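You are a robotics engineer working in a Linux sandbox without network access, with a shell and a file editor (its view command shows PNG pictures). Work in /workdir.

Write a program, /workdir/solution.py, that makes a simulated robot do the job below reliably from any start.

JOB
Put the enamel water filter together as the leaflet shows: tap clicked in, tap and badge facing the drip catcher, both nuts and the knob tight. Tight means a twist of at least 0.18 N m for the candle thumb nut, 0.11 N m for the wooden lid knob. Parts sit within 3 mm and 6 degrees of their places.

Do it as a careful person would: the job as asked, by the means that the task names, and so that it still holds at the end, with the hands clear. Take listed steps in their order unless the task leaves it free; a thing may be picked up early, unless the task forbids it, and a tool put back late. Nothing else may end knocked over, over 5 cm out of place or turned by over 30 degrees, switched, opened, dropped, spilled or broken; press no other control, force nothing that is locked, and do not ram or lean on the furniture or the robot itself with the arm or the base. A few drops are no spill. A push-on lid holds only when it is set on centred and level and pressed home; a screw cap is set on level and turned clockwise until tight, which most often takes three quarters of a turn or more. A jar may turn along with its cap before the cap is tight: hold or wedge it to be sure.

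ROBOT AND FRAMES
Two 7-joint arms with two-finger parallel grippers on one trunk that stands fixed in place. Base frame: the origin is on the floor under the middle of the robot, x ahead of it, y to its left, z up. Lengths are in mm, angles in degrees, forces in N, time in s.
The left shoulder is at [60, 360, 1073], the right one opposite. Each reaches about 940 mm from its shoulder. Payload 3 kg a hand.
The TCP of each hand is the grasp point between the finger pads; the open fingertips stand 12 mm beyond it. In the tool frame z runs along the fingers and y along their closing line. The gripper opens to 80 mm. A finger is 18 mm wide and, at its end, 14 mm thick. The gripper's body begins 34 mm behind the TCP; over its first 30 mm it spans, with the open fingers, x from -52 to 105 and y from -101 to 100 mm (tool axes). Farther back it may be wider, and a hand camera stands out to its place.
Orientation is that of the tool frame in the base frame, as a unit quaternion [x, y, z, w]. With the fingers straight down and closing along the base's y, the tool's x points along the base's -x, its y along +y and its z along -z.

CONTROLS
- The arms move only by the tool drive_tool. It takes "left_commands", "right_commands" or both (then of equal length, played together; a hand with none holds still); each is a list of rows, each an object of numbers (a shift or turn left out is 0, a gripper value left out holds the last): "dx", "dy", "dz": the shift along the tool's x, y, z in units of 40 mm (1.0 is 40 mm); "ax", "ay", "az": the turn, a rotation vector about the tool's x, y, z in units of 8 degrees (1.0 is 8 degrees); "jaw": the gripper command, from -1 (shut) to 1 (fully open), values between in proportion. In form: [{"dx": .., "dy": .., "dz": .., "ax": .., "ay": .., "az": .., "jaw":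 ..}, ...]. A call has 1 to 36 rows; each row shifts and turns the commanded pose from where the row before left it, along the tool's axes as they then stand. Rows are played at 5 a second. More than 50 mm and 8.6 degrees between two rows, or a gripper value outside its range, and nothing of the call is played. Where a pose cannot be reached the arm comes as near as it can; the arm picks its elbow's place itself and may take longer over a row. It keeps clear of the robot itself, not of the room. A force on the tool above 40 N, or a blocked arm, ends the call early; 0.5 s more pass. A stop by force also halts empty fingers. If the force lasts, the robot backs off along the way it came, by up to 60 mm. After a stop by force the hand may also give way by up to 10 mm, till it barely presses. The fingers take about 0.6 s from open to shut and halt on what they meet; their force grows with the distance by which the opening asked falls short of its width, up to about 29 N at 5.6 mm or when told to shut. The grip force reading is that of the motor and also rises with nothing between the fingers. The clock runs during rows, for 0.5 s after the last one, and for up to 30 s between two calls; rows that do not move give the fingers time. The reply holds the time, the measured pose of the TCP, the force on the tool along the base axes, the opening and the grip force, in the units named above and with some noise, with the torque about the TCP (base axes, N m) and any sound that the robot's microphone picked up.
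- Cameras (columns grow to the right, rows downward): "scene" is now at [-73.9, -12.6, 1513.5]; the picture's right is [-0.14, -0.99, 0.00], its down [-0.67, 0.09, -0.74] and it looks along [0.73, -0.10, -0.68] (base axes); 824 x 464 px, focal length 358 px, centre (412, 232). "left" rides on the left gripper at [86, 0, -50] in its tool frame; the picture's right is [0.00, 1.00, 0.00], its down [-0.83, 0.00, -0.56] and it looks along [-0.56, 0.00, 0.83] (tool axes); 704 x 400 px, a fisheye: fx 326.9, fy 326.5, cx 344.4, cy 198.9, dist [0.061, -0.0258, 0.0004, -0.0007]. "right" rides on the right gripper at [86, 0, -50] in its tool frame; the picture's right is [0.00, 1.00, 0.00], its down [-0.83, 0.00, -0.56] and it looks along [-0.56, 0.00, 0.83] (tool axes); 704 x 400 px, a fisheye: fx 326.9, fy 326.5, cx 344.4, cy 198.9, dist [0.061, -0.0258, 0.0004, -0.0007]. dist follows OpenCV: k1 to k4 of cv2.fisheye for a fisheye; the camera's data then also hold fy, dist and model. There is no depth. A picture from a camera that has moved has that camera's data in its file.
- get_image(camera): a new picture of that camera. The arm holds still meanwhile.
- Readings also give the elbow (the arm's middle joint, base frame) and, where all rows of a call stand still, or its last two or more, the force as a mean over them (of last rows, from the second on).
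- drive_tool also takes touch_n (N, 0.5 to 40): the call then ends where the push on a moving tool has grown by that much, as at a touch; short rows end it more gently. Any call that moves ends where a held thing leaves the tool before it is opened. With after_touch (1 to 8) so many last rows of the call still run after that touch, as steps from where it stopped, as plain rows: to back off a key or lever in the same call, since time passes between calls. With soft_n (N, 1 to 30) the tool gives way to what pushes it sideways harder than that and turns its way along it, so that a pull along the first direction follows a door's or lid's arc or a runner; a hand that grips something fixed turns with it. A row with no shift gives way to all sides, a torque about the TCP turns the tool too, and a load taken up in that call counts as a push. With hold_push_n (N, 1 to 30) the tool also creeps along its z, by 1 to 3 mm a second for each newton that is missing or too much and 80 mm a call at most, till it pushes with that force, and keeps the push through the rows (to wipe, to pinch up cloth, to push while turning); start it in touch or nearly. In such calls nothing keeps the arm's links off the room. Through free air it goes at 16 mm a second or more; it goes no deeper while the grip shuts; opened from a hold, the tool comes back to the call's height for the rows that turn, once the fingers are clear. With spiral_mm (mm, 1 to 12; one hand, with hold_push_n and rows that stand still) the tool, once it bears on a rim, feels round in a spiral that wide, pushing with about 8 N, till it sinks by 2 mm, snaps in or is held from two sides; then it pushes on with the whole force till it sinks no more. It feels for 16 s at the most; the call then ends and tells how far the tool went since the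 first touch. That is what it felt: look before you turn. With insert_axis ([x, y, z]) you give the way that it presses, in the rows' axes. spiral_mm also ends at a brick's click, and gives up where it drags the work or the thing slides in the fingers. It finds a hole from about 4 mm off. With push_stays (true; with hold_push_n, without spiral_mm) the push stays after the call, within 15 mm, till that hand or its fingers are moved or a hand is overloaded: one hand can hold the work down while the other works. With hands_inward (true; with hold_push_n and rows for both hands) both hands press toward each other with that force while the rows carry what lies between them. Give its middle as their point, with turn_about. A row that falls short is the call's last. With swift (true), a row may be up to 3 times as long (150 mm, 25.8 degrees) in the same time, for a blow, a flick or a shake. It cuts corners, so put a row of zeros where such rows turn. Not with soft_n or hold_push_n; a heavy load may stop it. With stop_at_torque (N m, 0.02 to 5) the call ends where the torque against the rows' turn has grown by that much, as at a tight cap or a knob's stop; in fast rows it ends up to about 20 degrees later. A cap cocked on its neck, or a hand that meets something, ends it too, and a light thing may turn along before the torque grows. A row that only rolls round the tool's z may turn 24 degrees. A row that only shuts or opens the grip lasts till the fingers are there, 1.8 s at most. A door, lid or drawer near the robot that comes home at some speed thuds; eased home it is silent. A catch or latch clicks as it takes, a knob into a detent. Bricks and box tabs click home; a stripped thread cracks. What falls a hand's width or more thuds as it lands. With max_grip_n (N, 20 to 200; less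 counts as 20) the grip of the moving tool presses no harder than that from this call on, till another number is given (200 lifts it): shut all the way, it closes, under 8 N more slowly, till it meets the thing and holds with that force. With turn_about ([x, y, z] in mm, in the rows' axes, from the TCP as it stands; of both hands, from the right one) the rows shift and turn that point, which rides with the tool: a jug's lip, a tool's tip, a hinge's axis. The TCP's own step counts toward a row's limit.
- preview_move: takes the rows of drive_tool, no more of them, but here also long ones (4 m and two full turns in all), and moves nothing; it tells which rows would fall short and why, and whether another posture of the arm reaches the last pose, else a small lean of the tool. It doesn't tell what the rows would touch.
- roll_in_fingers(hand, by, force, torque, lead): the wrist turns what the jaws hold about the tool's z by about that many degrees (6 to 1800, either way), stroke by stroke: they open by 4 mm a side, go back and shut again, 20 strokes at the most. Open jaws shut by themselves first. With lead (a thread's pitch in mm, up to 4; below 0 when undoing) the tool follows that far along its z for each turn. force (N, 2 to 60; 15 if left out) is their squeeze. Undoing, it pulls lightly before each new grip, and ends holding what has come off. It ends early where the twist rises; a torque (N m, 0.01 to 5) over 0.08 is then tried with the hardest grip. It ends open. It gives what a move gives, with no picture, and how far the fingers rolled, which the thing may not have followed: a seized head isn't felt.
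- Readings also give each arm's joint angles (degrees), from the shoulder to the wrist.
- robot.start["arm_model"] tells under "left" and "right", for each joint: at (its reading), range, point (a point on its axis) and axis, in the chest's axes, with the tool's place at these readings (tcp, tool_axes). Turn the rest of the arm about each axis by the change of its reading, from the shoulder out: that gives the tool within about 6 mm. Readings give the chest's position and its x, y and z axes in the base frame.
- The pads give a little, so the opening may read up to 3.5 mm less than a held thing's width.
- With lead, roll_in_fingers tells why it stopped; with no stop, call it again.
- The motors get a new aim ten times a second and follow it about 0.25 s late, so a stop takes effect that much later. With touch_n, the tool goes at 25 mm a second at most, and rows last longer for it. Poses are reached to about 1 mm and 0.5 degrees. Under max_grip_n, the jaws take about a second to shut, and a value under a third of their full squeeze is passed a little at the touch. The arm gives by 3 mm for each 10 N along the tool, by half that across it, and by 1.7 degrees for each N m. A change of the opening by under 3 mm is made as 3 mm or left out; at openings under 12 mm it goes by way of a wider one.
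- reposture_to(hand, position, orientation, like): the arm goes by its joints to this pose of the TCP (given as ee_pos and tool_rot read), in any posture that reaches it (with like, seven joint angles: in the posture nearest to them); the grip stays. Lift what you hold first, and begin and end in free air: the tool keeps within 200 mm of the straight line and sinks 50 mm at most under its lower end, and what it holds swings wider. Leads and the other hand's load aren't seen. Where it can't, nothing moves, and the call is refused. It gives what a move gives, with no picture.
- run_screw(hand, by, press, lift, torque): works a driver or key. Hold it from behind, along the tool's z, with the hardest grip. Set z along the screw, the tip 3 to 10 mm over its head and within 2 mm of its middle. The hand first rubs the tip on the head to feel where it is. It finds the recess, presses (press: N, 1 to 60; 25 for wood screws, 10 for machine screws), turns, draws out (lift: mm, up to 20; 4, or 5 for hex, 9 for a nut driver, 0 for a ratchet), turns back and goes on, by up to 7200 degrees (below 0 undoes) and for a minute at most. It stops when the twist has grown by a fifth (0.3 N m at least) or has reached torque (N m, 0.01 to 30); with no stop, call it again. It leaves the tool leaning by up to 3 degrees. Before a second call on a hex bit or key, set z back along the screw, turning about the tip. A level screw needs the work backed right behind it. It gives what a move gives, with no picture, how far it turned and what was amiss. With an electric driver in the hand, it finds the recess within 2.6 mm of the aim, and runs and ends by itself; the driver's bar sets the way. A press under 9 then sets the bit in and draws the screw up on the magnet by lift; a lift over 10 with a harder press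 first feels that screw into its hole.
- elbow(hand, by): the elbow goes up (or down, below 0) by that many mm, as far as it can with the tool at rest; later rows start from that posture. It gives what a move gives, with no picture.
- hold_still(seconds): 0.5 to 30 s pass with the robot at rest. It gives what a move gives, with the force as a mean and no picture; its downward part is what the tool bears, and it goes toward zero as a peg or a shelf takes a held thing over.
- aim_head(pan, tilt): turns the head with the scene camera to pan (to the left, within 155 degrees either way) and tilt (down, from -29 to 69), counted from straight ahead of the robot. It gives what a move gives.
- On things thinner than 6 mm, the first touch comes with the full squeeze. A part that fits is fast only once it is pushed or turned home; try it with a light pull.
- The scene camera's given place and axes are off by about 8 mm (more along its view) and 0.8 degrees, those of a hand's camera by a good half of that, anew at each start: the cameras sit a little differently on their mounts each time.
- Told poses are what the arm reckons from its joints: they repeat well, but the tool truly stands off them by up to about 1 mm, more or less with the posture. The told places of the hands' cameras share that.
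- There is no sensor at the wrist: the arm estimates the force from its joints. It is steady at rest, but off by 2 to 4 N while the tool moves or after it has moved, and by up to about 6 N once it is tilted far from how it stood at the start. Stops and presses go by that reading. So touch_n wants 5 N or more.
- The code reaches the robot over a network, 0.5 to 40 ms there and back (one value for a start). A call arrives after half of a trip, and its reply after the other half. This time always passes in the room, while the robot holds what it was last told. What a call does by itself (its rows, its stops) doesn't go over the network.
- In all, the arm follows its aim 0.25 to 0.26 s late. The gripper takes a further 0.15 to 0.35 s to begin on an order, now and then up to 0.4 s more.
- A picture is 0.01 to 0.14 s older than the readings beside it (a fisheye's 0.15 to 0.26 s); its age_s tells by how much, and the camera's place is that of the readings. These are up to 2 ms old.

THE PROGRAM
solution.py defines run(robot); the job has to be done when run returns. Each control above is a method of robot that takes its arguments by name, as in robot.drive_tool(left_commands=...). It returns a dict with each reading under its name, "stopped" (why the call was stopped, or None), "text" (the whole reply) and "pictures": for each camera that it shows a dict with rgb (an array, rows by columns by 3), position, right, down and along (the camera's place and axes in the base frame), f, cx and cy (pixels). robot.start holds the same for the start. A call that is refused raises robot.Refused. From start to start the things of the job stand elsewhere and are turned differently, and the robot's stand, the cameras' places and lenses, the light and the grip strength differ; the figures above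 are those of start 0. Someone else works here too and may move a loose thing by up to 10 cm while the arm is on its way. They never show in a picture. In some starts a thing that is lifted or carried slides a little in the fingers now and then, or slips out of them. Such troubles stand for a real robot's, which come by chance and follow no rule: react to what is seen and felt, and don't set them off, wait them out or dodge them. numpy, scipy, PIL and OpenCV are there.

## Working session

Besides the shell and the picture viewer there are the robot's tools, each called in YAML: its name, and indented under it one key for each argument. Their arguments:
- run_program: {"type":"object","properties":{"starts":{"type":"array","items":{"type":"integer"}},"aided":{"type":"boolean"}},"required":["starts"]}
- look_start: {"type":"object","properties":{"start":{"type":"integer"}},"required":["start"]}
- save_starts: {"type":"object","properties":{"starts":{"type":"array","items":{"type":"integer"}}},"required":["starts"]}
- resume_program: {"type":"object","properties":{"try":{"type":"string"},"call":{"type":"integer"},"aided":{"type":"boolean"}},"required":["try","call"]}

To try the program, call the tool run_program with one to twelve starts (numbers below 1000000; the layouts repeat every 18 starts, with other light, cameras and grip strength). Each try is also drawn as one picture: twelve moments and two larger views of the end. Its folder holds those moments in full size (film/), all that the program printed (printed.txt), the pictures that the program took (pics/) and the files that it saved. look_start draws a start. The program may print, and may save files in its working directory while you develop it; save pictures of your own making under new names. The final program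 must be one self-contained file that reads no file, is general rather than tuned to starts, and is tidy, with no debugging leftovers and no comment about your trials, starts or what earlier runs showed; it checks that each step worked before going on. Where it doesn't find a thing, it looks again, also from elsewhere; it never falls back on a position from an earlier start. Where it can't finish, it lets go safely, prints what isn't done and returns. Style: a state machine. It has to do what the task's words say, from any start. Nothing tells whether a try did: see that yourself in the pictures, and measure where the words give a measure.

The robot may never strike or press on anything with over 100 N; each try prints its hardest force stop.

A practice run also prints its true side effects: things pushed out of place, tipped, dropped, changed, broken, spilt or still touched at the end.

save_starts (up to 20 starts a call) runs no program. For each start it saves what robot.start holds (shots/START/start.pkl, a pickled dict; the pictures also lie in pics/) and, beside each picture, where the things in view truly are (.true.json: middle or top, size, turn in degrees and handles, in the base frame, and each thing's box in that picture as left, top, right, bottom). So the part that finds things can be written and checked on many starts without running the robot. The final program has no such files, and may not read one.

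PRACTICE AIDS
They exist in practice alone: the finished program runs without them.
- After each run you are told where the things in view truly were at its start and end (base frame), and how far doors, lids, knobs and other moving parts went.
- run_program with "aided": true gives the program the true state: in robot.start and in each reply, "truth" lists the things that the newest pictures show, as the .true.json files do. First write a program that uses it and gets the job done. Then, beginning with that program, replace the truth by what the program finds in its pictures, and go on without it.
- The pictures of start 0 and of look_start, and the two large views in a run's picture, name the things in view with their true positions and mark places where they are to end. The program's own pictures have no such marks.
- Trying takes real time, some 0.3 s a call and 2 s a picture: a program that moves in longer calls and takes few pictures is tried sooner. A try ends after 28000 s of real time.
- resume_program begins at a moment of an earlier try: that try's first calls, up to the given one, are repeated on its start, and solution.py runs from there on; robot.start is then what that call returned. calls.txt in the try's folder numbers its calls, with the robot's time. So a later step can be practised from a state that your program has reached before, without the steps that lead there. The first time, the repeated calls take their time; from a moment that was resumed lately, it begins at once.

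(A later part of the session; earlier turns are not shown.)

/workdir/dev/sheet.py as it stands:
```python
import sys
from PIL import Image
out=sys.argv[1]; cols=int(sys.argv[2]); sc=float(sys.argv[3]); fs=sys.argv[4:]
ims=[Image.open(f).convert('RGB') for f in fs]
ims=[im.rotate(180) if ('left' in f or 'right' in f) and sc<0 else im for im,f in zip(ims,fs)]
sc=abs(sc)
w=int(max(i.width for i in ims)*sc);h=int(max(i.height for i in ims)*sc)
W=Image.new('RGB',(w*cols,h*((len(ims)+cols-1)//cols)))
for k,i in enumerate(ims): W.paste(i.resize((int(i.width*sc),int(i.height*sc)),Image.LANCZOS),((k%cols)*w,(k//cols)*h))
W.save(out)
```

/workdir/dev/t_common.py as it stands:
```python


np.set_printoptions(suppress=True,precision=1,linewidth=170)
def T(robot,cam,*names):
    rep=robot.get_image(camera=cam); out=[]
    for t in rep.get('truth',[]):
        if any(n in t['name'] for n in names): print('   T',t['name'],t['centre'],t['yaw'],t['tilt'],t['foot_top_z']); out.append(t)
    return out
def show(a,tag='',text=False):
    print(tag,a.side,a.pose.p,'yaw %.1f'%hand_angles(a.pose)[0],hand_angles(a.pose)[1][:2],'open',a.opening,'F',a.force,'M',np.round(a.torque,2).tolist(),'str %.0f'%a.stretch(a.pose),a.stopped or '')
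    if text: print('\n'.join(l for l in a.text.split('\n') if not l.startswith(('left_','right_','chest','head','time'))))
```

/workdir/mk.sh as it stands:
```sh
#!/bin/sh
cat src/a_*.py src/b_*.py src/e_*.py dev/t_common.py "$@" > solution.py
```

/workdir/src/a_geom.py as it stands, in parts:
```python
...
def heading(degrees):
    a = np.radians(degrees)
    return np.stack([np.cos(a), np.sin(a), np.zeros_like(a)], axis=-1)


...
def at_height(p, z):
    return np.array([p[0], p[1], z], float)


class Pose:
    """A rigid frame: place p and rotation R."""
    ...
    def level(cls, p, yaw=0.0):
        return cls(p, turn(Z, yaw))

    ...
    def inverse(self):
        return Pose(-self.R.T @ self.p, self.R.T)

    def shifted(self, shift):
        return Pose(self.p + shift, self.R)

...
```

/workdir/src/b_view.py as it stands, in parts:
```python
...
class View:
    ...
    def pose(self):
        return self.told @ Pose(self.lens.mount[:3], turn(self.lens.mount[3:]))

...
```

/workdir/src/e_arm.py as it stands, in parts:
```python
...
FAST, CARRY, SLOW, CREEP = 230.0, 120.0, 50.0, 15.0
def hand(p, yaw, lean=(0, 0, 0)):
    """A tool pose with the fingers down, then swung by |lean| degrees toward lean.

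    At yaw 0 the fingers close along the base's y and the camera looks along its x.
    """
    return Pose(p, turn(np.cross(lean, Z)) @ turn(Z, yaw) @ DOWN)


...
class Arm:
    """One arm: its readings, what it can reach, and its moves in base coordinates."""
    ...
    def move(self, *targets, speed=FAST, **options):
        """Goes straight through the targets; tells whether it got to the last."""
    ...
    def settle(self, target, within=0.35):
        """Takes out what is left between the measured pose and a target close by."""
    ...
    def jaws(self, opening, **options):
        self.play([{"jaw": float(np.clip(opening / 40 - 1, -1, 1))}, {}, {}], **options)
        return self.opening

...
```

resume_program:
  try: "runs/013_start3"
  call: 140
  aided: true

```text
start 3: the program ran to its end; ended at 186 s after 24 calls; force stops 0; side effects: wf tank is still touched; wf tap is still touched; picture: runs/015_start3/film.png
truly, at the start (base frame, mm): oak filter stand middle [749.0, -21.0, 767.0], turned -86.0 degrees; drip catcher middle [644.0, 161.0, 741.0], turned -108.0 degrees; enamel tank middle [867.0, 218.0, 790.0], turned -79.0 degrees; enamel top chamber middle [886.0, -240.0, 790.0], turned -1.0 degrees; candle seal middle [680.0, -347.0, 735.0], turned 58.0 degrees; filter candle middle [733.0, -210.0, 766.0], turned -129.0 degrees; candle seal middle [753.0, -481.0, 735.0], turned 164.0 degrees; filter candle middle [592.0, -249.0, 766.0], turned 36.0 degrees; enamel lid middle [799.0, 433.0, 755.0], turned 178.0 degrees; push-in tap middle [682.0, 292.0, 772.0], turned -95.0 degrees; candle thumb nut middle [619.0, -171.0, 737.0], turned -117.0 degrees; candle thumb nut middle [626.0, -448.0, 737.0], turned 77.0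 degrees; wooden lid knob middle [755.0, -311.0, 741.0], turned 12.0 degrees; tap rest middle [674.0, 293.0, 742.0], turned -95.0 degrees
truly, at the end (base frame, mm): oak filter stand middle [676.0, -46.0, 767.0], turned -88.0 degrees; drip catcher middle [712.0, 225.0, 741.0], turned -104.0 degrees; enamel tank middle [716.0, -44.0, 856.0], turned -89.0 degrees; enamel top chamber middle [886.0, -240.0, 790.0], turned -1.0 degrees; candle seal middle [680.0, -347.0, 735.0], turned 58.0 degrees; filter candle middle [733.0, -210.0, 766.0], turned -129.0 degrees; filter candle middle [592.0, -249.0, 766.0], turned 36.0 degrees; enamel lid middle [799.0, 433.0, 755.0], turned 178.0 degrees; push-in tap middle [583.0, -47.0, 837.0], turned -88.0 degrees; candle thumb nut middle [619.0, -171.0, 737.0], turned -117.0 degrees; candle thumb nut middle [626.0, -448.0, 737.0], turned 77.0 degrees; wooden lid knob middle [755.0, -311.0, 741.0], turned 12.0 degrees; tap rest middle [674.0, 293.0, 742.0], turned -95.0 degrees
.0] -89.0 1 [796.0, 919.0]
   T push-in tap [603.0, -48.0, 836.0] -89.0 91 [803.0, 870.0]
pull2 left [590.9 -47.5 836.4] yaw 1.4 [30.   1.1] open 23.8 F [-11.8   3.5  -1.2] M [0.18, -0.13, -0.27] str 518 
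[]
   T enamel tank [720.0, -45.0, 857.0] -89.0 1 [796.0, 918.0]
   T push-in tap [602.0, -48.0, 837.0] -89.0 91 [803.0, 870.0]
pull3 left [589.5 -47.4 836.6] yaw 1.5 [29.8  1.2] open 23.8 F [-6.9  3.1 -2.4] M [0.27, 0.04, -0.18] str 517 
[]
   T enamel tank [719.0, -44.0, 857.0] -89.0 1 [796.0, 918.0]
   T push-in tap [601.0, -47.0, 837.0] -89.0 91 [803.0, 870.0]
pull4 left [589.1 -47.3 837. ] yaw 1.3 [29.8  0.8] open 23.8 F [-2.3  1.4 -4.2] M [0.26, 0.11, -0.31] str 516 
[]
   T enamel tank [719.0, -44.0, 857.0] -89.0 0 [796.0, 918.0]
   T push-in tap [600.0, -47.0, 837.0] -89.0 90 [804.0, 870.0]
pull5 left [587.9 -47.  837.8] yaw 1.4 [29.6  1.1] open 23.8 F [ 2.4  1.5 -1.9] M [0.31, 0.21, -0.32] str 516 
[]
   T enamel tank [717.0, -44.0, 857.0] -89.0 0 [797.0, 918.0]
   T push-in tap [599.0, -47.0, 838.0] -89.0 90 [805.0, 871.0]
pull6 left [587.  -47.  837.8] yaw 1.7 [29.9  1. ] open 23.8 F [ 5.7  2.5 -1. ] M [0.31, 0.21, -0.34] str 514 
[]
   T enamel tank [717.0, -44.0, 857.0] -89.0 0 [797.0, 917.0]
   T push-in tap [598.0, -47.0, 838.0] -88.0 90 [805.0, 871.0]
pull7 left [582.7 -47.3 838.1] yaw 1.8 [30.3  1.1] open 23.8 F [ 1.   3.3 -0.7] M [0.05, -0.09, -0.25] str 511 
['heard: pop']
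   T enamel tank [716.0, -44.0, 856.0] -89.0 0 [796.0, 917.0]
   T push-in tap [594.0, -47.0, 838.0] -88.0 90 [805.0, 871.0]
pull8 left [579.7 -47.6 837.8] yaw 1.8 [30.1  1. ] open 23.8 F [ 0.6  2.2 -1.2] M [0.09, -0.12, -0.21] str 509 
[]
   T enamel tank [716.0, -44.0, 856.0] -89.0 0 [796.0, 917.0]
   T push-in tap [591.0, -47.0, 838.0] -88.0 90 [804.0, 871.0]
pull9 left [577.6 -48.1 837.4] yaw 1.8 [30.1  1.2] open 23.8 F [ 0.6  2.8 -1. ] M [0.17, -0.01, -0.22] str 508 
[]
   T enamel tank [717.0, -44.0, 856.0] -89.0 0 [796.0, 916.0]
   T push-in tap [589.0, -48.0, 837.0] -88.0 90 [804.0, 870.0]
pull10 left [574.5 -47.8 838. ] yaw 1.8 [30.1  1. ] open 23.8 F [-0.6  2.4 -1.6] M [0.06, -0.23, -0.24] str 506 
[]
   T enamel tank [716.0, -44.0, 856.0] -89.0 0 [796.0, 917.0]
   T push-in tap [586.0, -48.0, 838.0] -88.0 90 [805.0, 871.0]
pull11 left [571.7 -47.5 837.3] yaw 1.8 [30.1  1. ] open 23.8 F [0.1 1.6 0.2] M [0.15, -0.06, -0.13] str 503 
[]
   T enamel tank [716.0, -44.0, 856.0] -89.0 0 [796.0, 916.0]
   T push-in tap [583.0, -47.0, 837.0] -88.0 90 [804.0, 870.0]
```

View /workdir/pics/o.png

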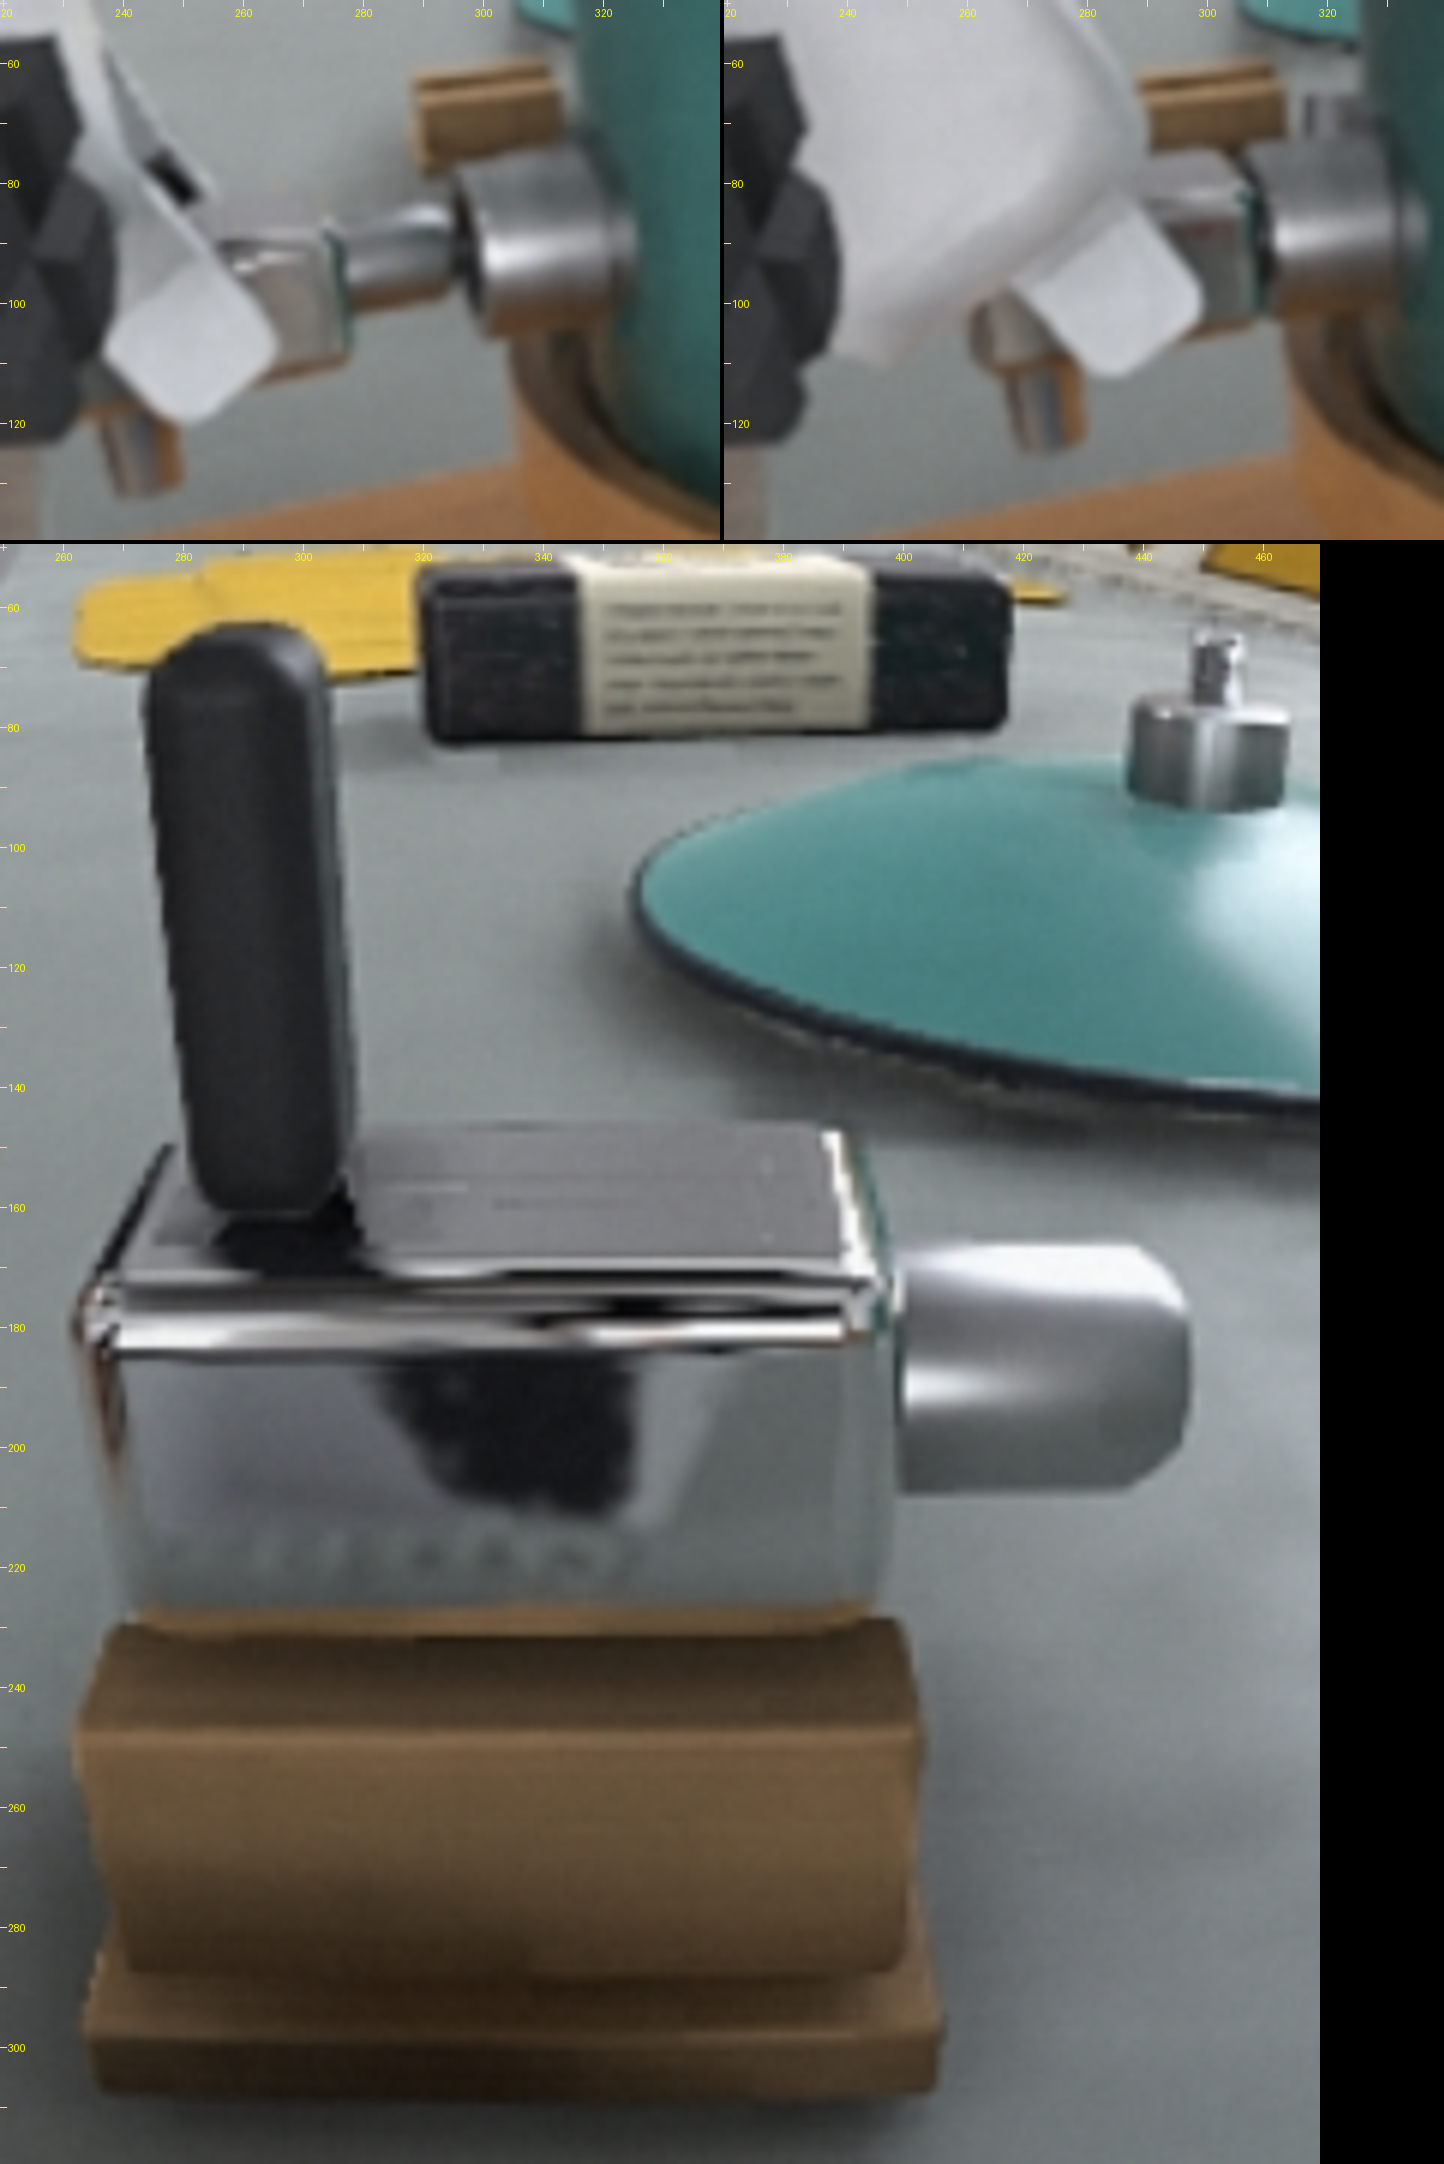

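```bash
cd /workdir; cat >> dev/t_common.py <<'E'
def extra(a):
    return [l for l in a.text.split('\n') if not l.startswith(('left','right','chest','head','time','stops'))]
def P(t,dyaw=90): return Pose.level(at_height(t['centre'],t['foot_top_z'][0]),t['yaw']+dyaw)
E
cat > dev/t6.py <<'E'
def run(robot):
    L,R=Arm(robot,'left'),Arm(robot,'right')
    K=Pose.level([715,-43,796],2)
    R.jaws(30)
    g=hand(K.p+heading(-25)*83.5+Z*100,65)
    R.move(hand([600,-330,1000],65)); R.move(g.shifted(Z*70))
    R.move(g,speed=CREEP,touch_n=8); R.jaws(0)
    u=heading(2)
    L.move(L.aim.shifted(u*14),speed=10); show(L,'in'); print(extra(L))
    for k in range(16):
        L.move(L.aim.shifted(u*1.5),speed=10); show(L,'push%d'%k); print(extra(L))
        if extra(L) or L.force[0]<-30: break
    T(robot,'left','tank','push-in','stand')
    L.move(L.aim.shifted(u*1.5),speed=10); show(L,'more'); print(extra(L))
    L.move(L.pose.shifted(-u*0),speed=10)
    L.aim=L.pose; L.move(L.aim.shifted(-u*4),speed=10); show(L,'relax')
    L.jaws(44); L.move(L.aim@Pose([0,0,-60]),speed=SLOW); T(robot,'left','tank','push-in','stand')
    R.jaws(30); R.move(R.aim.shifted(Z*60),speed=SLOW); T(robot,'left','tank','push-in','stand')
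    L.move(hand([450,400,1050],0))
    # chamber
    R.move(hand([700,-240,1000],0)); R.move(hand([720,-240,950],0)); H=P(T(robot,'right','chamber')[0]); 
    a=H.yaw+180; print('badge',a)
    g=hand(H.p+heading(180+25)*83.5+Z*100,25+90)
    R.move(g.shifted(Z*60)); H=P(T(robot,'right','chamber')[0]); g=hand(H.p+heading(180+25)*83.5+Z*100,25+90); R.move(g.shifted(Z*40))
    R.move(g,speed=CREEP,touch_n=8); R.jaws(0); show(R,'grip')
    R.move(g.shifted(Z*215),speed=SLOW); show(R,'lift'); t=T(robot,'right','chamber')[0]
    H=Pose.level(np.array(t['centre'])-Z*60,t['yaw']+90); held=R.aim.inverse()@H
    K=P(T(robot,'left','tank')[0]) if False else Pose.level([717,-44,796],1.5)
    g=K@Pose([0,0,112])@held.inverse()
    R.move(g.shifted(Z*37),speed=CARRY); R.settle(R.aim); show(R,'over'); T(robot,'right','tank','chamber')
E
./mk.sh dev/t6.py
```

```text
(no output)
```

resume_program:
  try: "runs/011_start3"
  call: 103
  aided: true

```text
start 3: the program ran to its end; ended at 201 s after 44 calls; force stops 0; side effects: wf chamber is still touched; picture: runs/016_start3/film.png
truly, at the start (base frame, mm): oak filter stand middle [749.0, -21.0, 767.0], turned -86.0 degrees; drip catcher middle [644.0, 161.0, 741.0], turned -108.0 degrees; enamel tank middle [867.0, 218.0, 790.0], turned -79.0 degrees; enamel top chamber middle [886.0, -240.0, 790.0], turned -1.0 degrees; candle seal middle [680.0, -347.0, 735.0], turned 58.0 degrees; filter candle middle [733.0, -210.0, 766.0], turned -129.0 degrees; candle seal middle [753.0, -481.0, 735.0], turned 164.0 degrees; filter candle middle [592.0, -249.0, 766.0], turned 36.0 degrees; enamel lid middle [799.0, 433.0, 755.0], turned 178.0 degrees; push-in tap middle [682.0, 292.0, 772.0], turned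 -95.0 degrees; candle thumb nut middle [619.0, -171.0, 737.0], turned -117.0 degrees; candle thumb nut middle [626.0, -448.0, 737.0], turned 77.0 degrees; wooden lid knob middle [755.0, -311.0, 741.0], turned 12.0 degrees; tap rest middle [674.0, 293.0, 742.0], turned -95.0 degrees
truly, at the end (base frame, mm): oak filter stand middle [674.0, -45.0, 767.0], turned -88.0 degrees; drip catcher middle [712.0, 225.0, 741.0], turned -104.0 degrees; enamel tank middle [716.0, -43.0, 856.0], turned -88.0 degrees; enamel top chamber middle [717.0, -42.0, 1005.0], turned -89.0 degrees; candle seal middle [680.0, -347.0, 735.0], turned 58.0 degrees; filter candle middle [733.0, -210.0, 766.0], turned -129.0 degrees; candle seal middle [753.0, -481.0, 735.0], turned 164.0 degrees; filter candle middle [592.0, -249.0, 766.0], turned 36.0 degrees; enamel lid middle [799.0, 433.0, 755.0], turned 178.0 degrees; push-in tap middle [597.0, -47.0, 837.0], turned -88.0 degrees; candle thumb nut middle [619.0, -171.0, 737.0], turned -117.0 degrees; candle thumb nut middle [626.0, -448.0, 737.0], turned 77.0 degrees; wooden lid knob middle [755.0, -311.0, 741.0], turned 12.0 degrees; tap rest middle [674.0, 293.0, 742.0], turned -95.0 degrees
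-3.4  3.1 -1.9] M [-0.14, -0.21, -0.16] str 511 
[]
push4 left [583.4 -47.6 837.3] yaw 1.8 [30.3  1.1] open 23.8 F [-1.7  3.2 -0.1] M [-0.13, -0.17, -0.17] str 512 
[]
push5 left [583.9 -47.7 837.6] yaw 1.9 [30.1  1.2] open 23.8 F [-3.6  3.2 -1.5] M [-0.13, -0.09, -0.21] str 513 
[]
push6 left [584.1 -47.6 837.2] yaw 1.9 [30.1  1.2] open 23.8 F [-7.8  4.4 -0.3] M [-0.13, -0.1, -0.18] str 513 
[]
push7 left [584.9 -47.6 837.2] yaw 1.8 [30.  1.] open 23.8 F [-10.2   3.9  -1.2] M [-0.14, -0.06, -0.2] str 513 
[]
push8 left [585.4 -47.7 837. ] yaw 1.8 [29.9  1.2] open 23.8 F [-12.2   5.3  -0.9] M [-0.12, -0.02, -0.2] str 514 
[]
push9 left [585.9 -48.2 836.9] yaw 1.8 [29.9  1.2] open 23.8 F [-12.6   6.5  -0.2] M [-0.2, 0.06, -0.17] str 515 
[]
push10 left [586.7 -47.9 836.9] yaw 1.7 [29.8  1.2] open 23.8 F [-16.    6.2   0.2] M [-0.17, -0.02, -0.15] str 516 
[]
push11 left [588.3 -47.6 836.7] yaw 1.7 [30.1  1.2] open 23.8 F [-16.4   6.8   0.3] M [-0.14, -0.23, -0.12] str 516 
['heard: snap']
   T oak filter stand [673.0, -45.0, 767.0] -88.0 0 [730.0, 804.0]
   T enamel tank [718.0, -44.0, 856.0] -88.0 0 [796.0, 917.0]
   T push-in tap [600.0, -47.0, 837.0] -88.0 90 [804.0, 870.0]
more left [589.  -48.1 836.6] yaw 1.7 [30.1  1.2] open 23.8 F [-18.4   7.6   0.5] M [-0.12, -0.25, -0.15] str 517 
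[]
relax left [585.9 -47.3 837. ] yaw 1.8 [30.   1.2] open 23.8 F [1.8 3.8 4. ] M [0.19, 0.15, -0.17] str 514 
   T oak filter stand [674.0, -45.0, 767.0] -88.0 0 [730.0, 804.0]
   T enamel tank [716.0, -43.0, 856.0] -88.0 0 [796.0, 916.0]
   T push-in tap [597.0, -47.0, 837.0] -88.0 90 [804.0, 870.0]
   T oak filter stand [674.0, -45.0, 767.0] -88.0 0 [730.0, 804.0]
   T enamel tank [716.0, -43.0, 856.0] -88.0 0 [796.0, 916.0]
   T push-in tap [597.0, -47.0, 837.0] -88.0 90 [804.0, 870.0]
   T enamel top chamber [886.0, -240.0, 790.0] -1.0 0 [730.0, 850.0]
badge 269.0
   T enamel top chamber [886.0, -240.0, 790.0] -1.0 0 [730.0, 850.0]
grip right [ 810.8 -275.8  829.5] yaw 114.7 [-0.1  0.1] open 3.6 F [-0.5 -3.5 -1.1] M [0.2, 0.09, -0.09] str 669 
lift right [ 810.8 -275.7 1045.1] yaw 115.1 [-0.  -0.3] open 3.6 F [ 0.2  0.4 -6.4] M [-0.39, 0.43, 0.07] str 691 
   T enamel top chamber [885.0, -239.0, 1003.0] 1.0 2 [939.0, 1067.0]
over right [ 680.    30.6 1047.1] yaw 25.3 [ 0.1 -0.1] open 3.8 F [ 0.3  0.1 -6. ] M [0.37, 0.04, 0.01] str 669 
   T enamel tank [716.0, -43.0, 856.0] -88.0 0 [796.0, 916.0]
   T enamel top chamber [717.0, -42.0, 1005.0] -89.0 2 [940.0, 1069.0]
```

```bash
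cd /workdir; cat runs/016_start3/printed.txt | cut -c1-170 | head -30; tail -1 runs/016_start3/calls.txt; python dev/sheet.py pics/o.png 3 -0.95 $(ls runs/016_start3/pics/*.png | tail -6)
```

```text
in left [575.1 -47.8 837.5] yaw 1.9 [30.1  1.2] open 23.8 F [-3.   3.2 -1.8] M [-0.13, -0.14, -0.21] str 506 
[]
push0 left [577.5 -47.8 837.4] yaw 1.8 [30.3  1.1] open 23.8 F [-1.1  2.4 -1.4] M [-0.13, -0.14, -0.12] str 508 
[]
push1 left [578.2 -47.9 837.6] yaw 1.9 [30.1  1.2] open 23.8 F [-2.1  3.1 -1.6] M [-0.18, -0.03, -0.21] str 509 
[]
push2 left [580.3 -47.7 837.2] yaw 1.8 [30.3  1.1] open 23.8 F [-1.5  3.6 -1.7] M [-0.23, -0.18, -0.16] str 510 
[]
push3 left [581.3 -47.6 837.6] yaw 1.9 [30.1  1.2] open 23.8 F [-3.4  3.1 -1.9] M [-0.14, -0.21, -0.16] str 511 
[]
push4 left [583.4 -47.6 837.3] yaw 1.8 [30.3  1.1] open 23.8 F [-1.7  3.2 -0.1] M [-0.13, -0.17, -0.17] str 512 
[]
push5 left [583.9 -47.7 837.6] yaw 1.9 [30.1  1.2] open 23.8 F [-3.6  3.2 -1.5] M [-0.13, -0.09, -0.21] str 513 
[]
push6 left [584.1 -47.6 837.2] yaw 1.9 [30.1  1.2] open 23.8 F [-7.8  4.4 -0.3] M [-0.13, -0.1, -0.18] str 513 
[]
push7 left [584.9 -47.6 837.2] yaw 1.8 [30.  1.] open 23.8 F [-10.2   3.9  -1.2] M [-0.14, -0.06, -0.2] str 513 
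[]
push8 left [585.4 -47.7 837. ] yaw 1.8 [29.9  1.2] open 23.8 F [-12.2   5.3  -0.9] M [-0.12, -0.02, -0.2] str 514 
[]
push9 left [585.9 -48.2 836.9] yaw 1.8 [29.9  1.2] open 23.8 F [-12.6   6.5  -0.2] M [-0.2, 0.06, -0.17] str 515 
[]
push10 left [586.7 -47.9 836.9] yaw 1.7 [29.8  1.2] open 23.8 F [-16.    6.2   0.2] M [-0.17, -0.02, -0.15] str 516 
[]
push11 left [588.3 -47.6 836.7] yaw 1.7 [30.1  1.2] open 23.8 F [-16.4   6.8   0.3] M [-0.14, -0.23, -0.12] str 516 
['heard: snap']
   T oak filter stand [673.0, -45.0, 767.0] -88.0 0 [730.0, 804.0]
   T enamel tank [718.0, -44.0, 856.0] -88.0 0 [796.0, 917.0]
   T push-in tap [600.0, -47.0, 837.0] -88.0 90 [804.0, 870.0]
more left [589.  -48.1 836.6] yaw 1.7 [30.1  1.2] open 23.8 F [-18.4   7.6   0.5] M [-0.12, -0.25, -0.15] str 517 
147 201.1 s get_image
```

```bash
cd /workdir; cat > dev/t8.py <<'E'
def pick(robot,R,name,near,z,w):
    R.jaws(w+24)
    R.move(hand(at_height(R.pose.p,1110),90)); R.move(hand([560,-350,1110],90))
    R.move(hand([near[0],near[1],900],0))
    for k in range(2):
        t=min(T(robot,'right',name),key=lambda t:np.hypot(t['centre'][0]-near[0],t['centre'][1]-near[1]))
        g=hand(at_height(t['centre'],730+z),near[2]); R.move(g.shifted(Z*60))
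    R.move(g.shifted(Z*20)); R.move(g,speed=CREEP,touch_n=8); R.settle(g); R.jaws(0); show(R,'grip'); T(robot,'right','xxx')
    R.move(g.shifted(Z*100),speed=CARRY); T(robot,'right','xxx')
    R.move(hand([560,-300,1090],90),speed=CARRY); show(R,'carry')
def run(robot):
    L,R=Arm(robot,'left'),Arm(robot,'right')
    R.move(R.aim.shifted(-Z*18),speed=CREEP,touch_n=8); T(robot,'right','tank','chamber')
    R.move(R.aim.shifted(-Z*30),speed=5,touch_n=9); show(R,'touch'); T(robot,'right','tank','chamber')
    R.jaws(30); R.move(R.aim.shifted(Z*60),speed=SLOW); 
    R.move(hand([680,-44,1100],0)); H=P(T(robot,'right','tank','chamber')[1])
    R.move(hand([716,-90,1080],90)); T(robot,'right','tank','chamber')
    rods=[H([0,s*39.5,108]) for s in (1,-1)]; print(rods)
    pick(robot,R,'seal',(680,-347,0),13.5,32)
    g=hand(rods[0]+Z*13.5,90)
    R.move(hand(at_height(g.p,1090),90),speed=CARRY); R.move(g.shifted(Z*25),speed=SLOW); R.settle(R.aim); T(robot,'right','seal')
    R.move(g.shifted(Z*5),speed=SLOW); R.settle(R.aim); T(robot,'right','seal')
    R.move(g.shifted(-Z*26),speed=5,touch_n=6); show(R,'down'); print(extra(R)); T(robot,'right','seal')
    R.jaws(42); print(extra(R)); T(robot,'right','seal'); R.move(R.aim.shifted(Z*60),speed=SLOW); print(extra(R));T(robot,'right','seal','chamber')
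E
./mk.sh dev/t8.py
```

```text
(no output)
```

resume_program:
  try: "runs/016_start3"
  call: 147
  aided: true

```text
start 3: the program ran to its end; ended at 266 s after 48 calls; force stops 0; side effects: none; picture: runs/017_start3/film.png
truly, at the start (base frame, mm): oak filter stand middle [749.0, -21.0, 767.0], turned -86.0 degrees; drip catcher middle [644.0, 161.0, 741.0], turned -108.0 degrees; enamel tank middle [867.0, 218.0, 790.0], turned -79.0 degrees; enamel top chamber middle [886.0, -240.0, 790.0], turned -1.0 degrees; candle seal middle [680.0, -347.0, 735.0], turned 58.0 degrees; filter candle middle [733.0, -210.0, 766.0], turned -129.0 degrees; candle seal middle [753.0, -481.0, 735.0], turned 164.0 degrees; filter candle middle [592.0, -249.0, 766.0], turned 36.0 degrees; enamel lid middle [799.0, 433.0, 755.0], turned 178.0 degrees; push-in tap middle [682.0, 292.0, 772.0], turned -95.0 degrees; candle thumb nut middle [619.0, -171.0, 737.0], turned -117.0 degrees; candle thumb nut middle [626.0, -448.0, 737.0], turned 77.0 degrees; wooden lid knob middle [755.0, -311.0, 741.0], turned 12.0 degrees; tap rest middle [674.0, 293.0, 742.0], turned -95.0 degrees
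truly, at the end (base frame, mm): oak filter stand middle [674.0, -45.0, 767.0], turned -88.0 degrees; drip catcher middle [712.0, 225.0, 741.0], turned -104.0 degrees; enamel tank middle [716.0, -43.0, 856.0], turned -88.0 degrees; enamel top chamber middle [717.0, -43.0, 966.0], turned -87.0 degrees; candle seal middle [715.0, -4.0, 925.0], turned 150.0 degrees; filter candle middle [733.0, -210.0, 766.0], turned -129.0 degrees; candle seal middle [753.0, -481.0, 735.0], turned 164.0 degrees; filter candle middle [592.0, -249.0, 766.0], turned 36.0 degrees; enamel lid middle [799.0, 433.0, 755.0], turned 178.0 degrees; push-in tap middle [597.0, -47.0, 837.0], turned -88.0 degrees; candle thumb nut middle [619.0, -171.0, 737.0], turned -117.0 degrees; candle thumb nut middle [626.0, -448.0, 737.0], turned 77.0 degrees; wooden lid knob middle [755.0, -311.0, 741.0], turned 12.0 degrees; tap rest middle [674.0, 293.0, 742.0], turned -95.0 degrees
   T enamel tank [716.0, -43.0, 856.0] -88.0 0 [796.0, 916.0]
   T enamel top chamber [717.0, -43.0, 985.0] -87.0 2 [922.0, 1048.0]
touch right [ 679.7   30.8 1007.9] yaw 25.4 [ 0.3 -0.5] open 2.9 F [ 0.9 -1.1 -3.4] M [0.23, 0.29, 0.05] str 660 stopped in row 27 (right hand): the force on the tool changed by as much as was asked; the commanded pose now lies on the row's line, as far along as the tool got
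   T enamel tank [716.0, -43.0, 856.0] -88.0 0 [796.0, 916.0]
   T enamel top chamber [717.0, -44.0, 966.0] -87.0 0 [906.0, 1026.0]
   T enamel tank [716.0, -43.0, 856.0] -88.0 0 [796.0, 916.0]
   T enamel top chamber [717.0, -43.0, 966.0] -87.0 0 [906.0, 1026.0]
   T enamel tank [716.0, -43.0, 856.0] -88.0 0 [796.0, 916.0]
   T enamel top chamber [717.0, -43.0, 966.0] -87.0 0 [906.0, 1026.0]
[array([ 714.9,   -3.6, 1014. ]), array([ 719.1,  -82.4, 1014. ])]
   T candle seal [680.0, -347.0, 735.0] 58.0 0 [730.0, 740.0]
   T candle seal [753.0, -481.0, 735.0] 164.0 0 [730.0, 740.0]
   T candle seal [680.0, -347.0, 735.0] 58.0 0 [730.0, 740.0]
   T candle seal [753.0, -481.0, 735.0] 164.0 0 [730.0, 740.0]
grip right [ 679.7 -347.   743.1] yaw -0.3 [-0.1 -0.2] open 28.1 F [ 0.3 -0.2 -1.2] M [-0.06, -0.01, 0.06] str 546 
carry right [ 560.1 -298.9 1089.4] yaw 89.8 [-0.1  0.1] open 28.1 F [ 1.8 -1.5 -1.1] M [0.17, 0.18, 0.02] str 472 
   T candle seal [715.0, -4.0, 1044.0] 149.0 0 [1039.0, 1049.0]
   T candle seal [753.0, -481.0, 735.0] 164.0 0 [730.0, 740.0]
   T candle seal [714.0, -4.0, 1024.0] 149.0 0 [1019.0, 1029.0]
   T candle seal [753.0, -481.0, 735.0] 164.0 0 [730.0, 740.0]
down right [ 714.6   -3.6 1001.3] yaw 90.3 [ 0. -0.] open 31.0 F [-0.5 -1.3 -0.4] M [0.12, -0.07, 0.05] str 671 
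[]
   T candle seal [715.0, -4.0, 993.0] 149.0 0 [988.0, 999.0]
   T candle seal [753.0, -481.0, 735.0] 164.0 0 [730.0, 740.0]
[]
   T candle seal [715.0, -4.0, 925.0] 150.0 0 [920.0, 930.0]
   T candle seal [753.0, -481.0, 735.0] 164.0 0 [730.0, 740.0]
[]
   T enamel top chamber [717.0, -43.0, 966.0] -87.0 0 [906.0, 1026.0]
   T candle seal [715.0, -4.0, 925.0] 150.0 0 [920.0, 930.0]
   T candle seal [753.0, -481.0, 735.0] 164.0 0 [730.0, 740.0]
```

```bash
cd /workdir; cat runs/017_start3/printed.txt | cut -c1-170 | head -14; tail -1 runs/017_start3/calls.txt; python dev/sheet.py pics/o.png 3 -0.95 $(ls runs/017_start3/pics/*.png | tail -13 | sed -n '1,4p;6,13p')
```

```text
   T enamel tank [716.0, -43.0, 856.0] -88.0 0 [796.0, 916.0]
   T enamel top chamber [717.0, -43.0, 985.0] -87.0 2 [922.0, 1048.0]
touch right [ 679.7   30.8 1007.9] yaw 25.4 [ 0.3 -0.5] open 2.9 F [ 0.9 -1.1 -3.4] M [0.23, 0.29, 0.05] str 660 stopped in row 27 (right hand): the force on the tool cha
   T enamel tank [716.0, -43.0, 856.0] -88.0 0 [796.0, 916.0]
   T enamel top chamber [717.0, -44.0, 966.0] -87.0 0 [906.0, 1026.0]
   T enamel tank [716.0, -43.0, 856.0] -88.0 0 [796.0, 916.0]
   T enamel top chamber [717.0, -43.0, 966.0] -87.0 0 [906.0, 1026.0]
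   T enamel tank [716.0, -43.0, 856.0] -88.0 0 [796.0, 916.0]
   T enamel top chamber [717.0, -43.0, 966.0] -87.0 0 [906.0, 1026.0]
[array([ 714.9,   -3.6, 1014. ]), array([ 719.1,  -82.4, 1014. ])]
   T candle seal [680.0, -347.0, 735.0] 58.0 0 [730.0, 740.0]
   T candle seal [753.0, -481.0, 735.0] 164.0 0 [730.0, 740.0]
   T candle seal [680.0, -347.0, 735.0] 58.0 0 [730.0, 740.0]
   T candle seal [753.0, -481.0, 735.0] 164.0 0 [730.0, 740.0]
195 266.1 s get_image
```

View /workdir/pics/o.png

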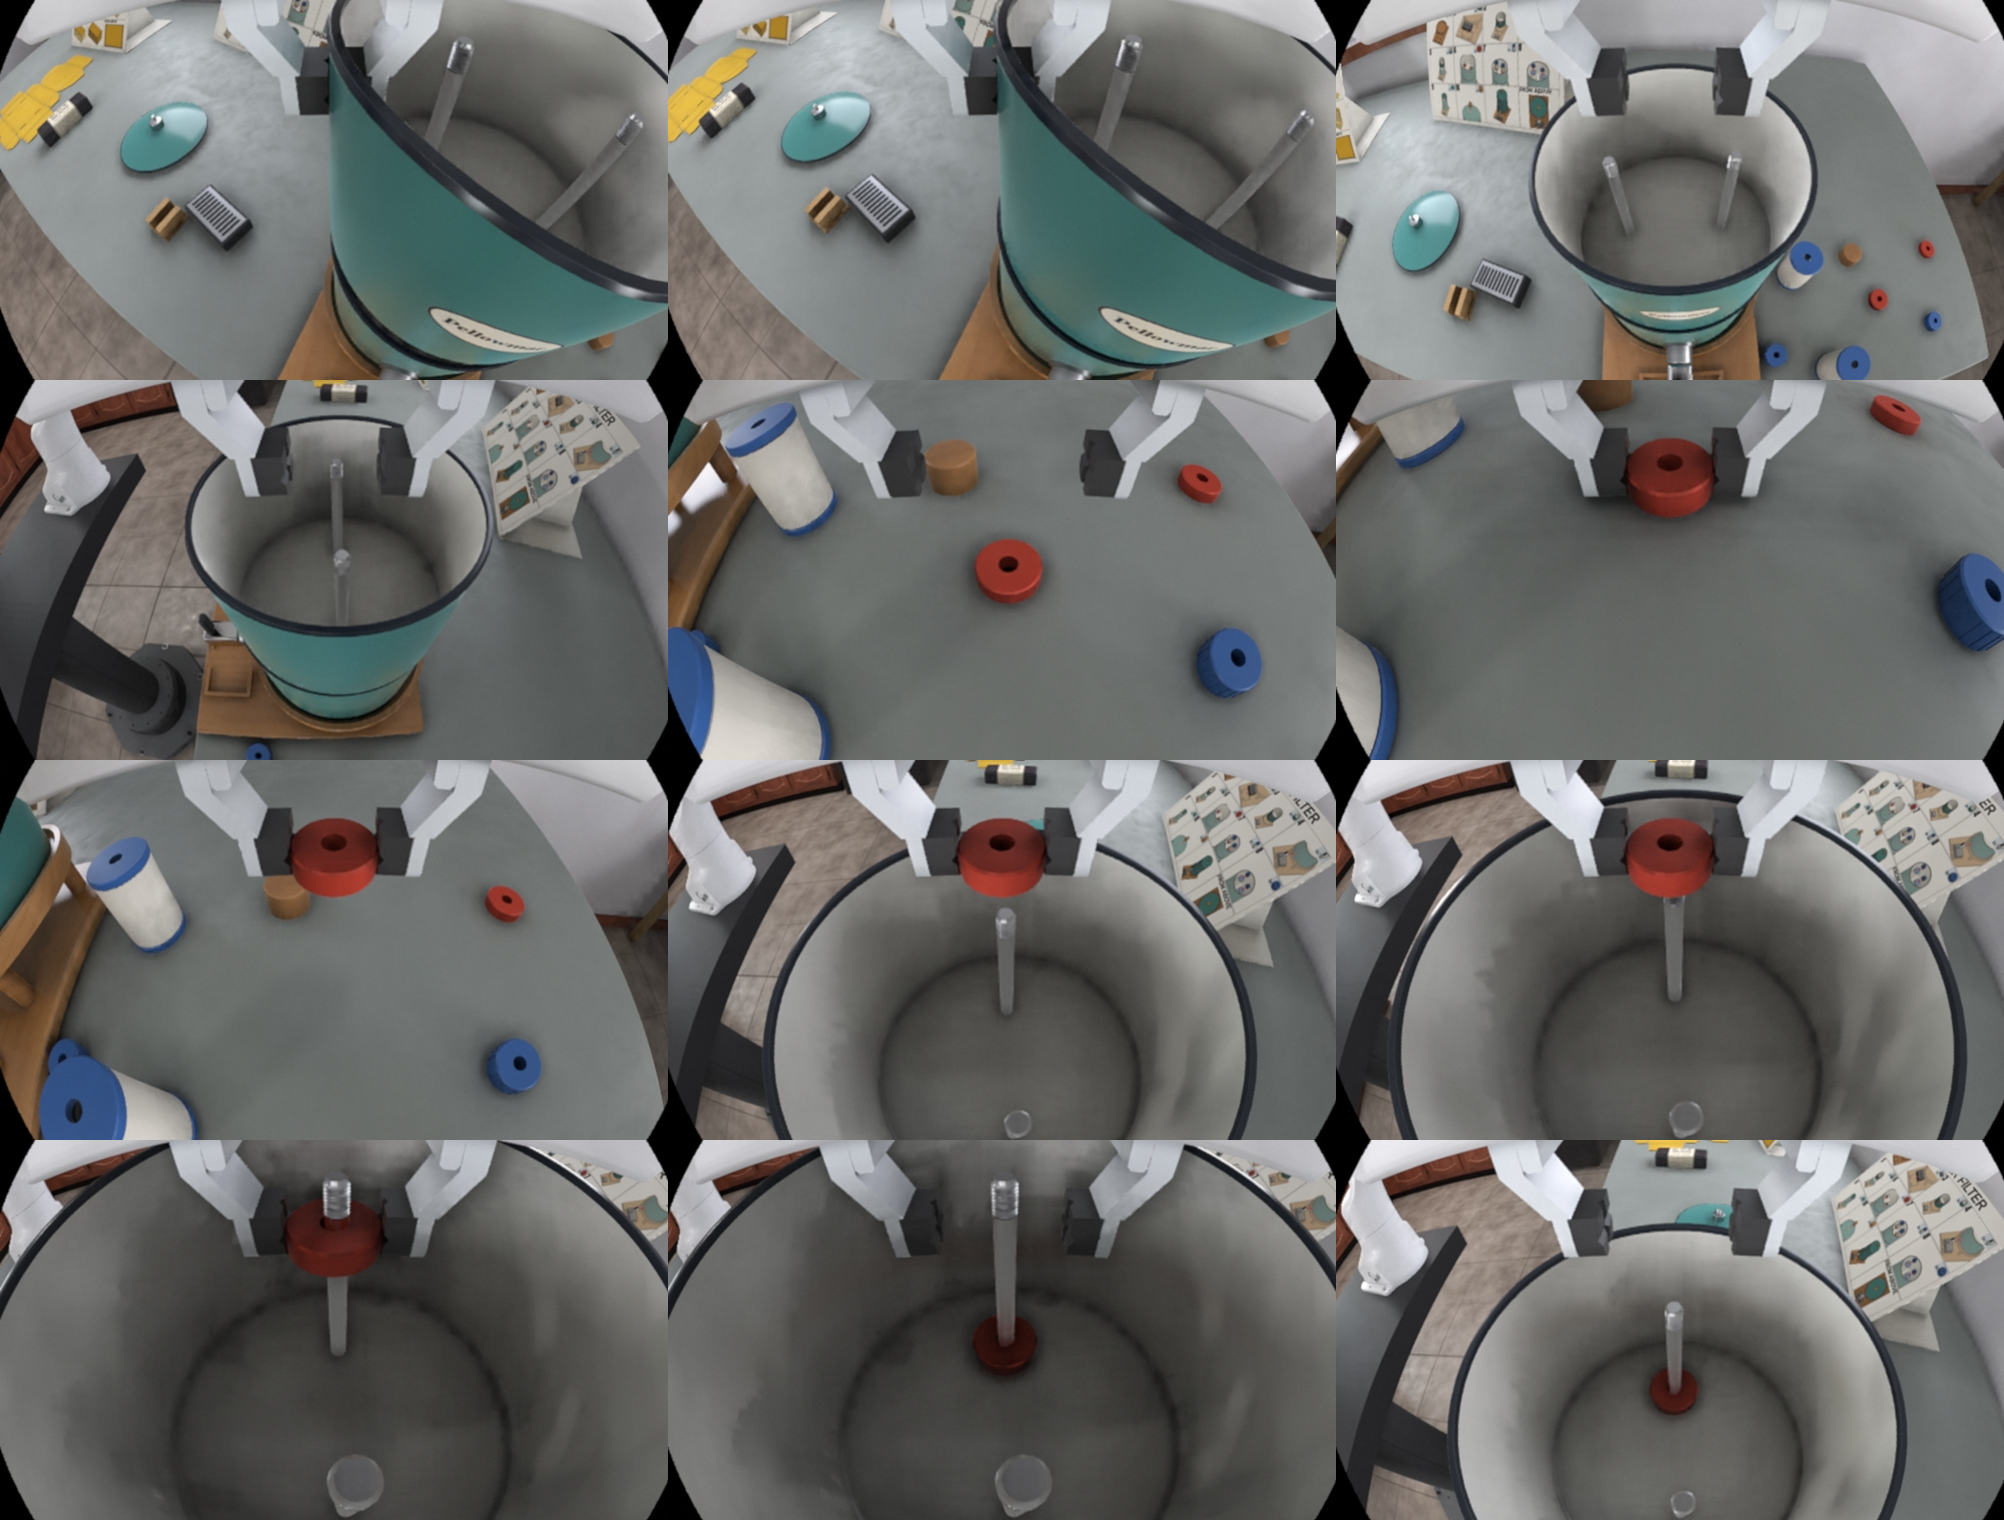

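```bash
cd /workdir; sed -n '1,9p' dev/t8.py > dev/t_pick.py; cat > dev/t9.py <<'E'
def run(robot):
    L,R=Arm(robot,'left'),Arm(robot,'right')
    rod=np.array([715.4,-3.8,1014])
    pick(robot,R,'filter candle',(592,-249,0),68,44)
    g=hand(rod+Z*68,90)
    R.move(hand([560,-300,1125],90),speed=CARRY)
    R.move(hand(at_height(g.p,1115),90),speed=CARRY); T(robot,'right','filter candle'); R.move(g.shifted(Z*8),speed=SLOW); R.settle(R.aim); T(robot,'right','filter candle')
    R.move(g.shifted(-Z*10),speed=5,touch_n=6); show(R,'down'); print(extra(R)); T(robot,'right','filter candle')
    R.move(g.shifted(-Z*78),speed=25,touch_n=6); show(R,'down'); print(extra(R)); T(robot,'right','filter candle')
    R.move(g.shifted(-Z*88),speed=5,touch_n=6); show(R,'down'); print(extra(R)); T(robot,'right','filter candle')
    R.jaws(52); print(extra(R)); R.move(R.aim.shifted(Z*60),speed=SLOW); print(extra(R));T(robot,'right','filter candle','chamber')
    pick(robot,R,'thumb nut',(626,-448,0),13.5,30)
    g=hand(rod+Z*13.5,90)
    R.move(hand(at_height(g.p,1090),90),speed=CARRY); R.move(g.shifted(Z*25),speed=SLOW); R.settle(R.aim); T(robot,'right','thumb nut')
    R.move(g.shifted(Z*5),speed=SLOW); R.settle(R.aim); T(robot,'right','thumb nut')
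    R.move(g.shifted(-Z*14),speed=4,touch_n=6); show(R,'down'); print(extra(R)); T(robot,'right','thumb nut')
E
./mk.sh dev/t_pick.py dev/t9.py
```

```text
(no output)
```

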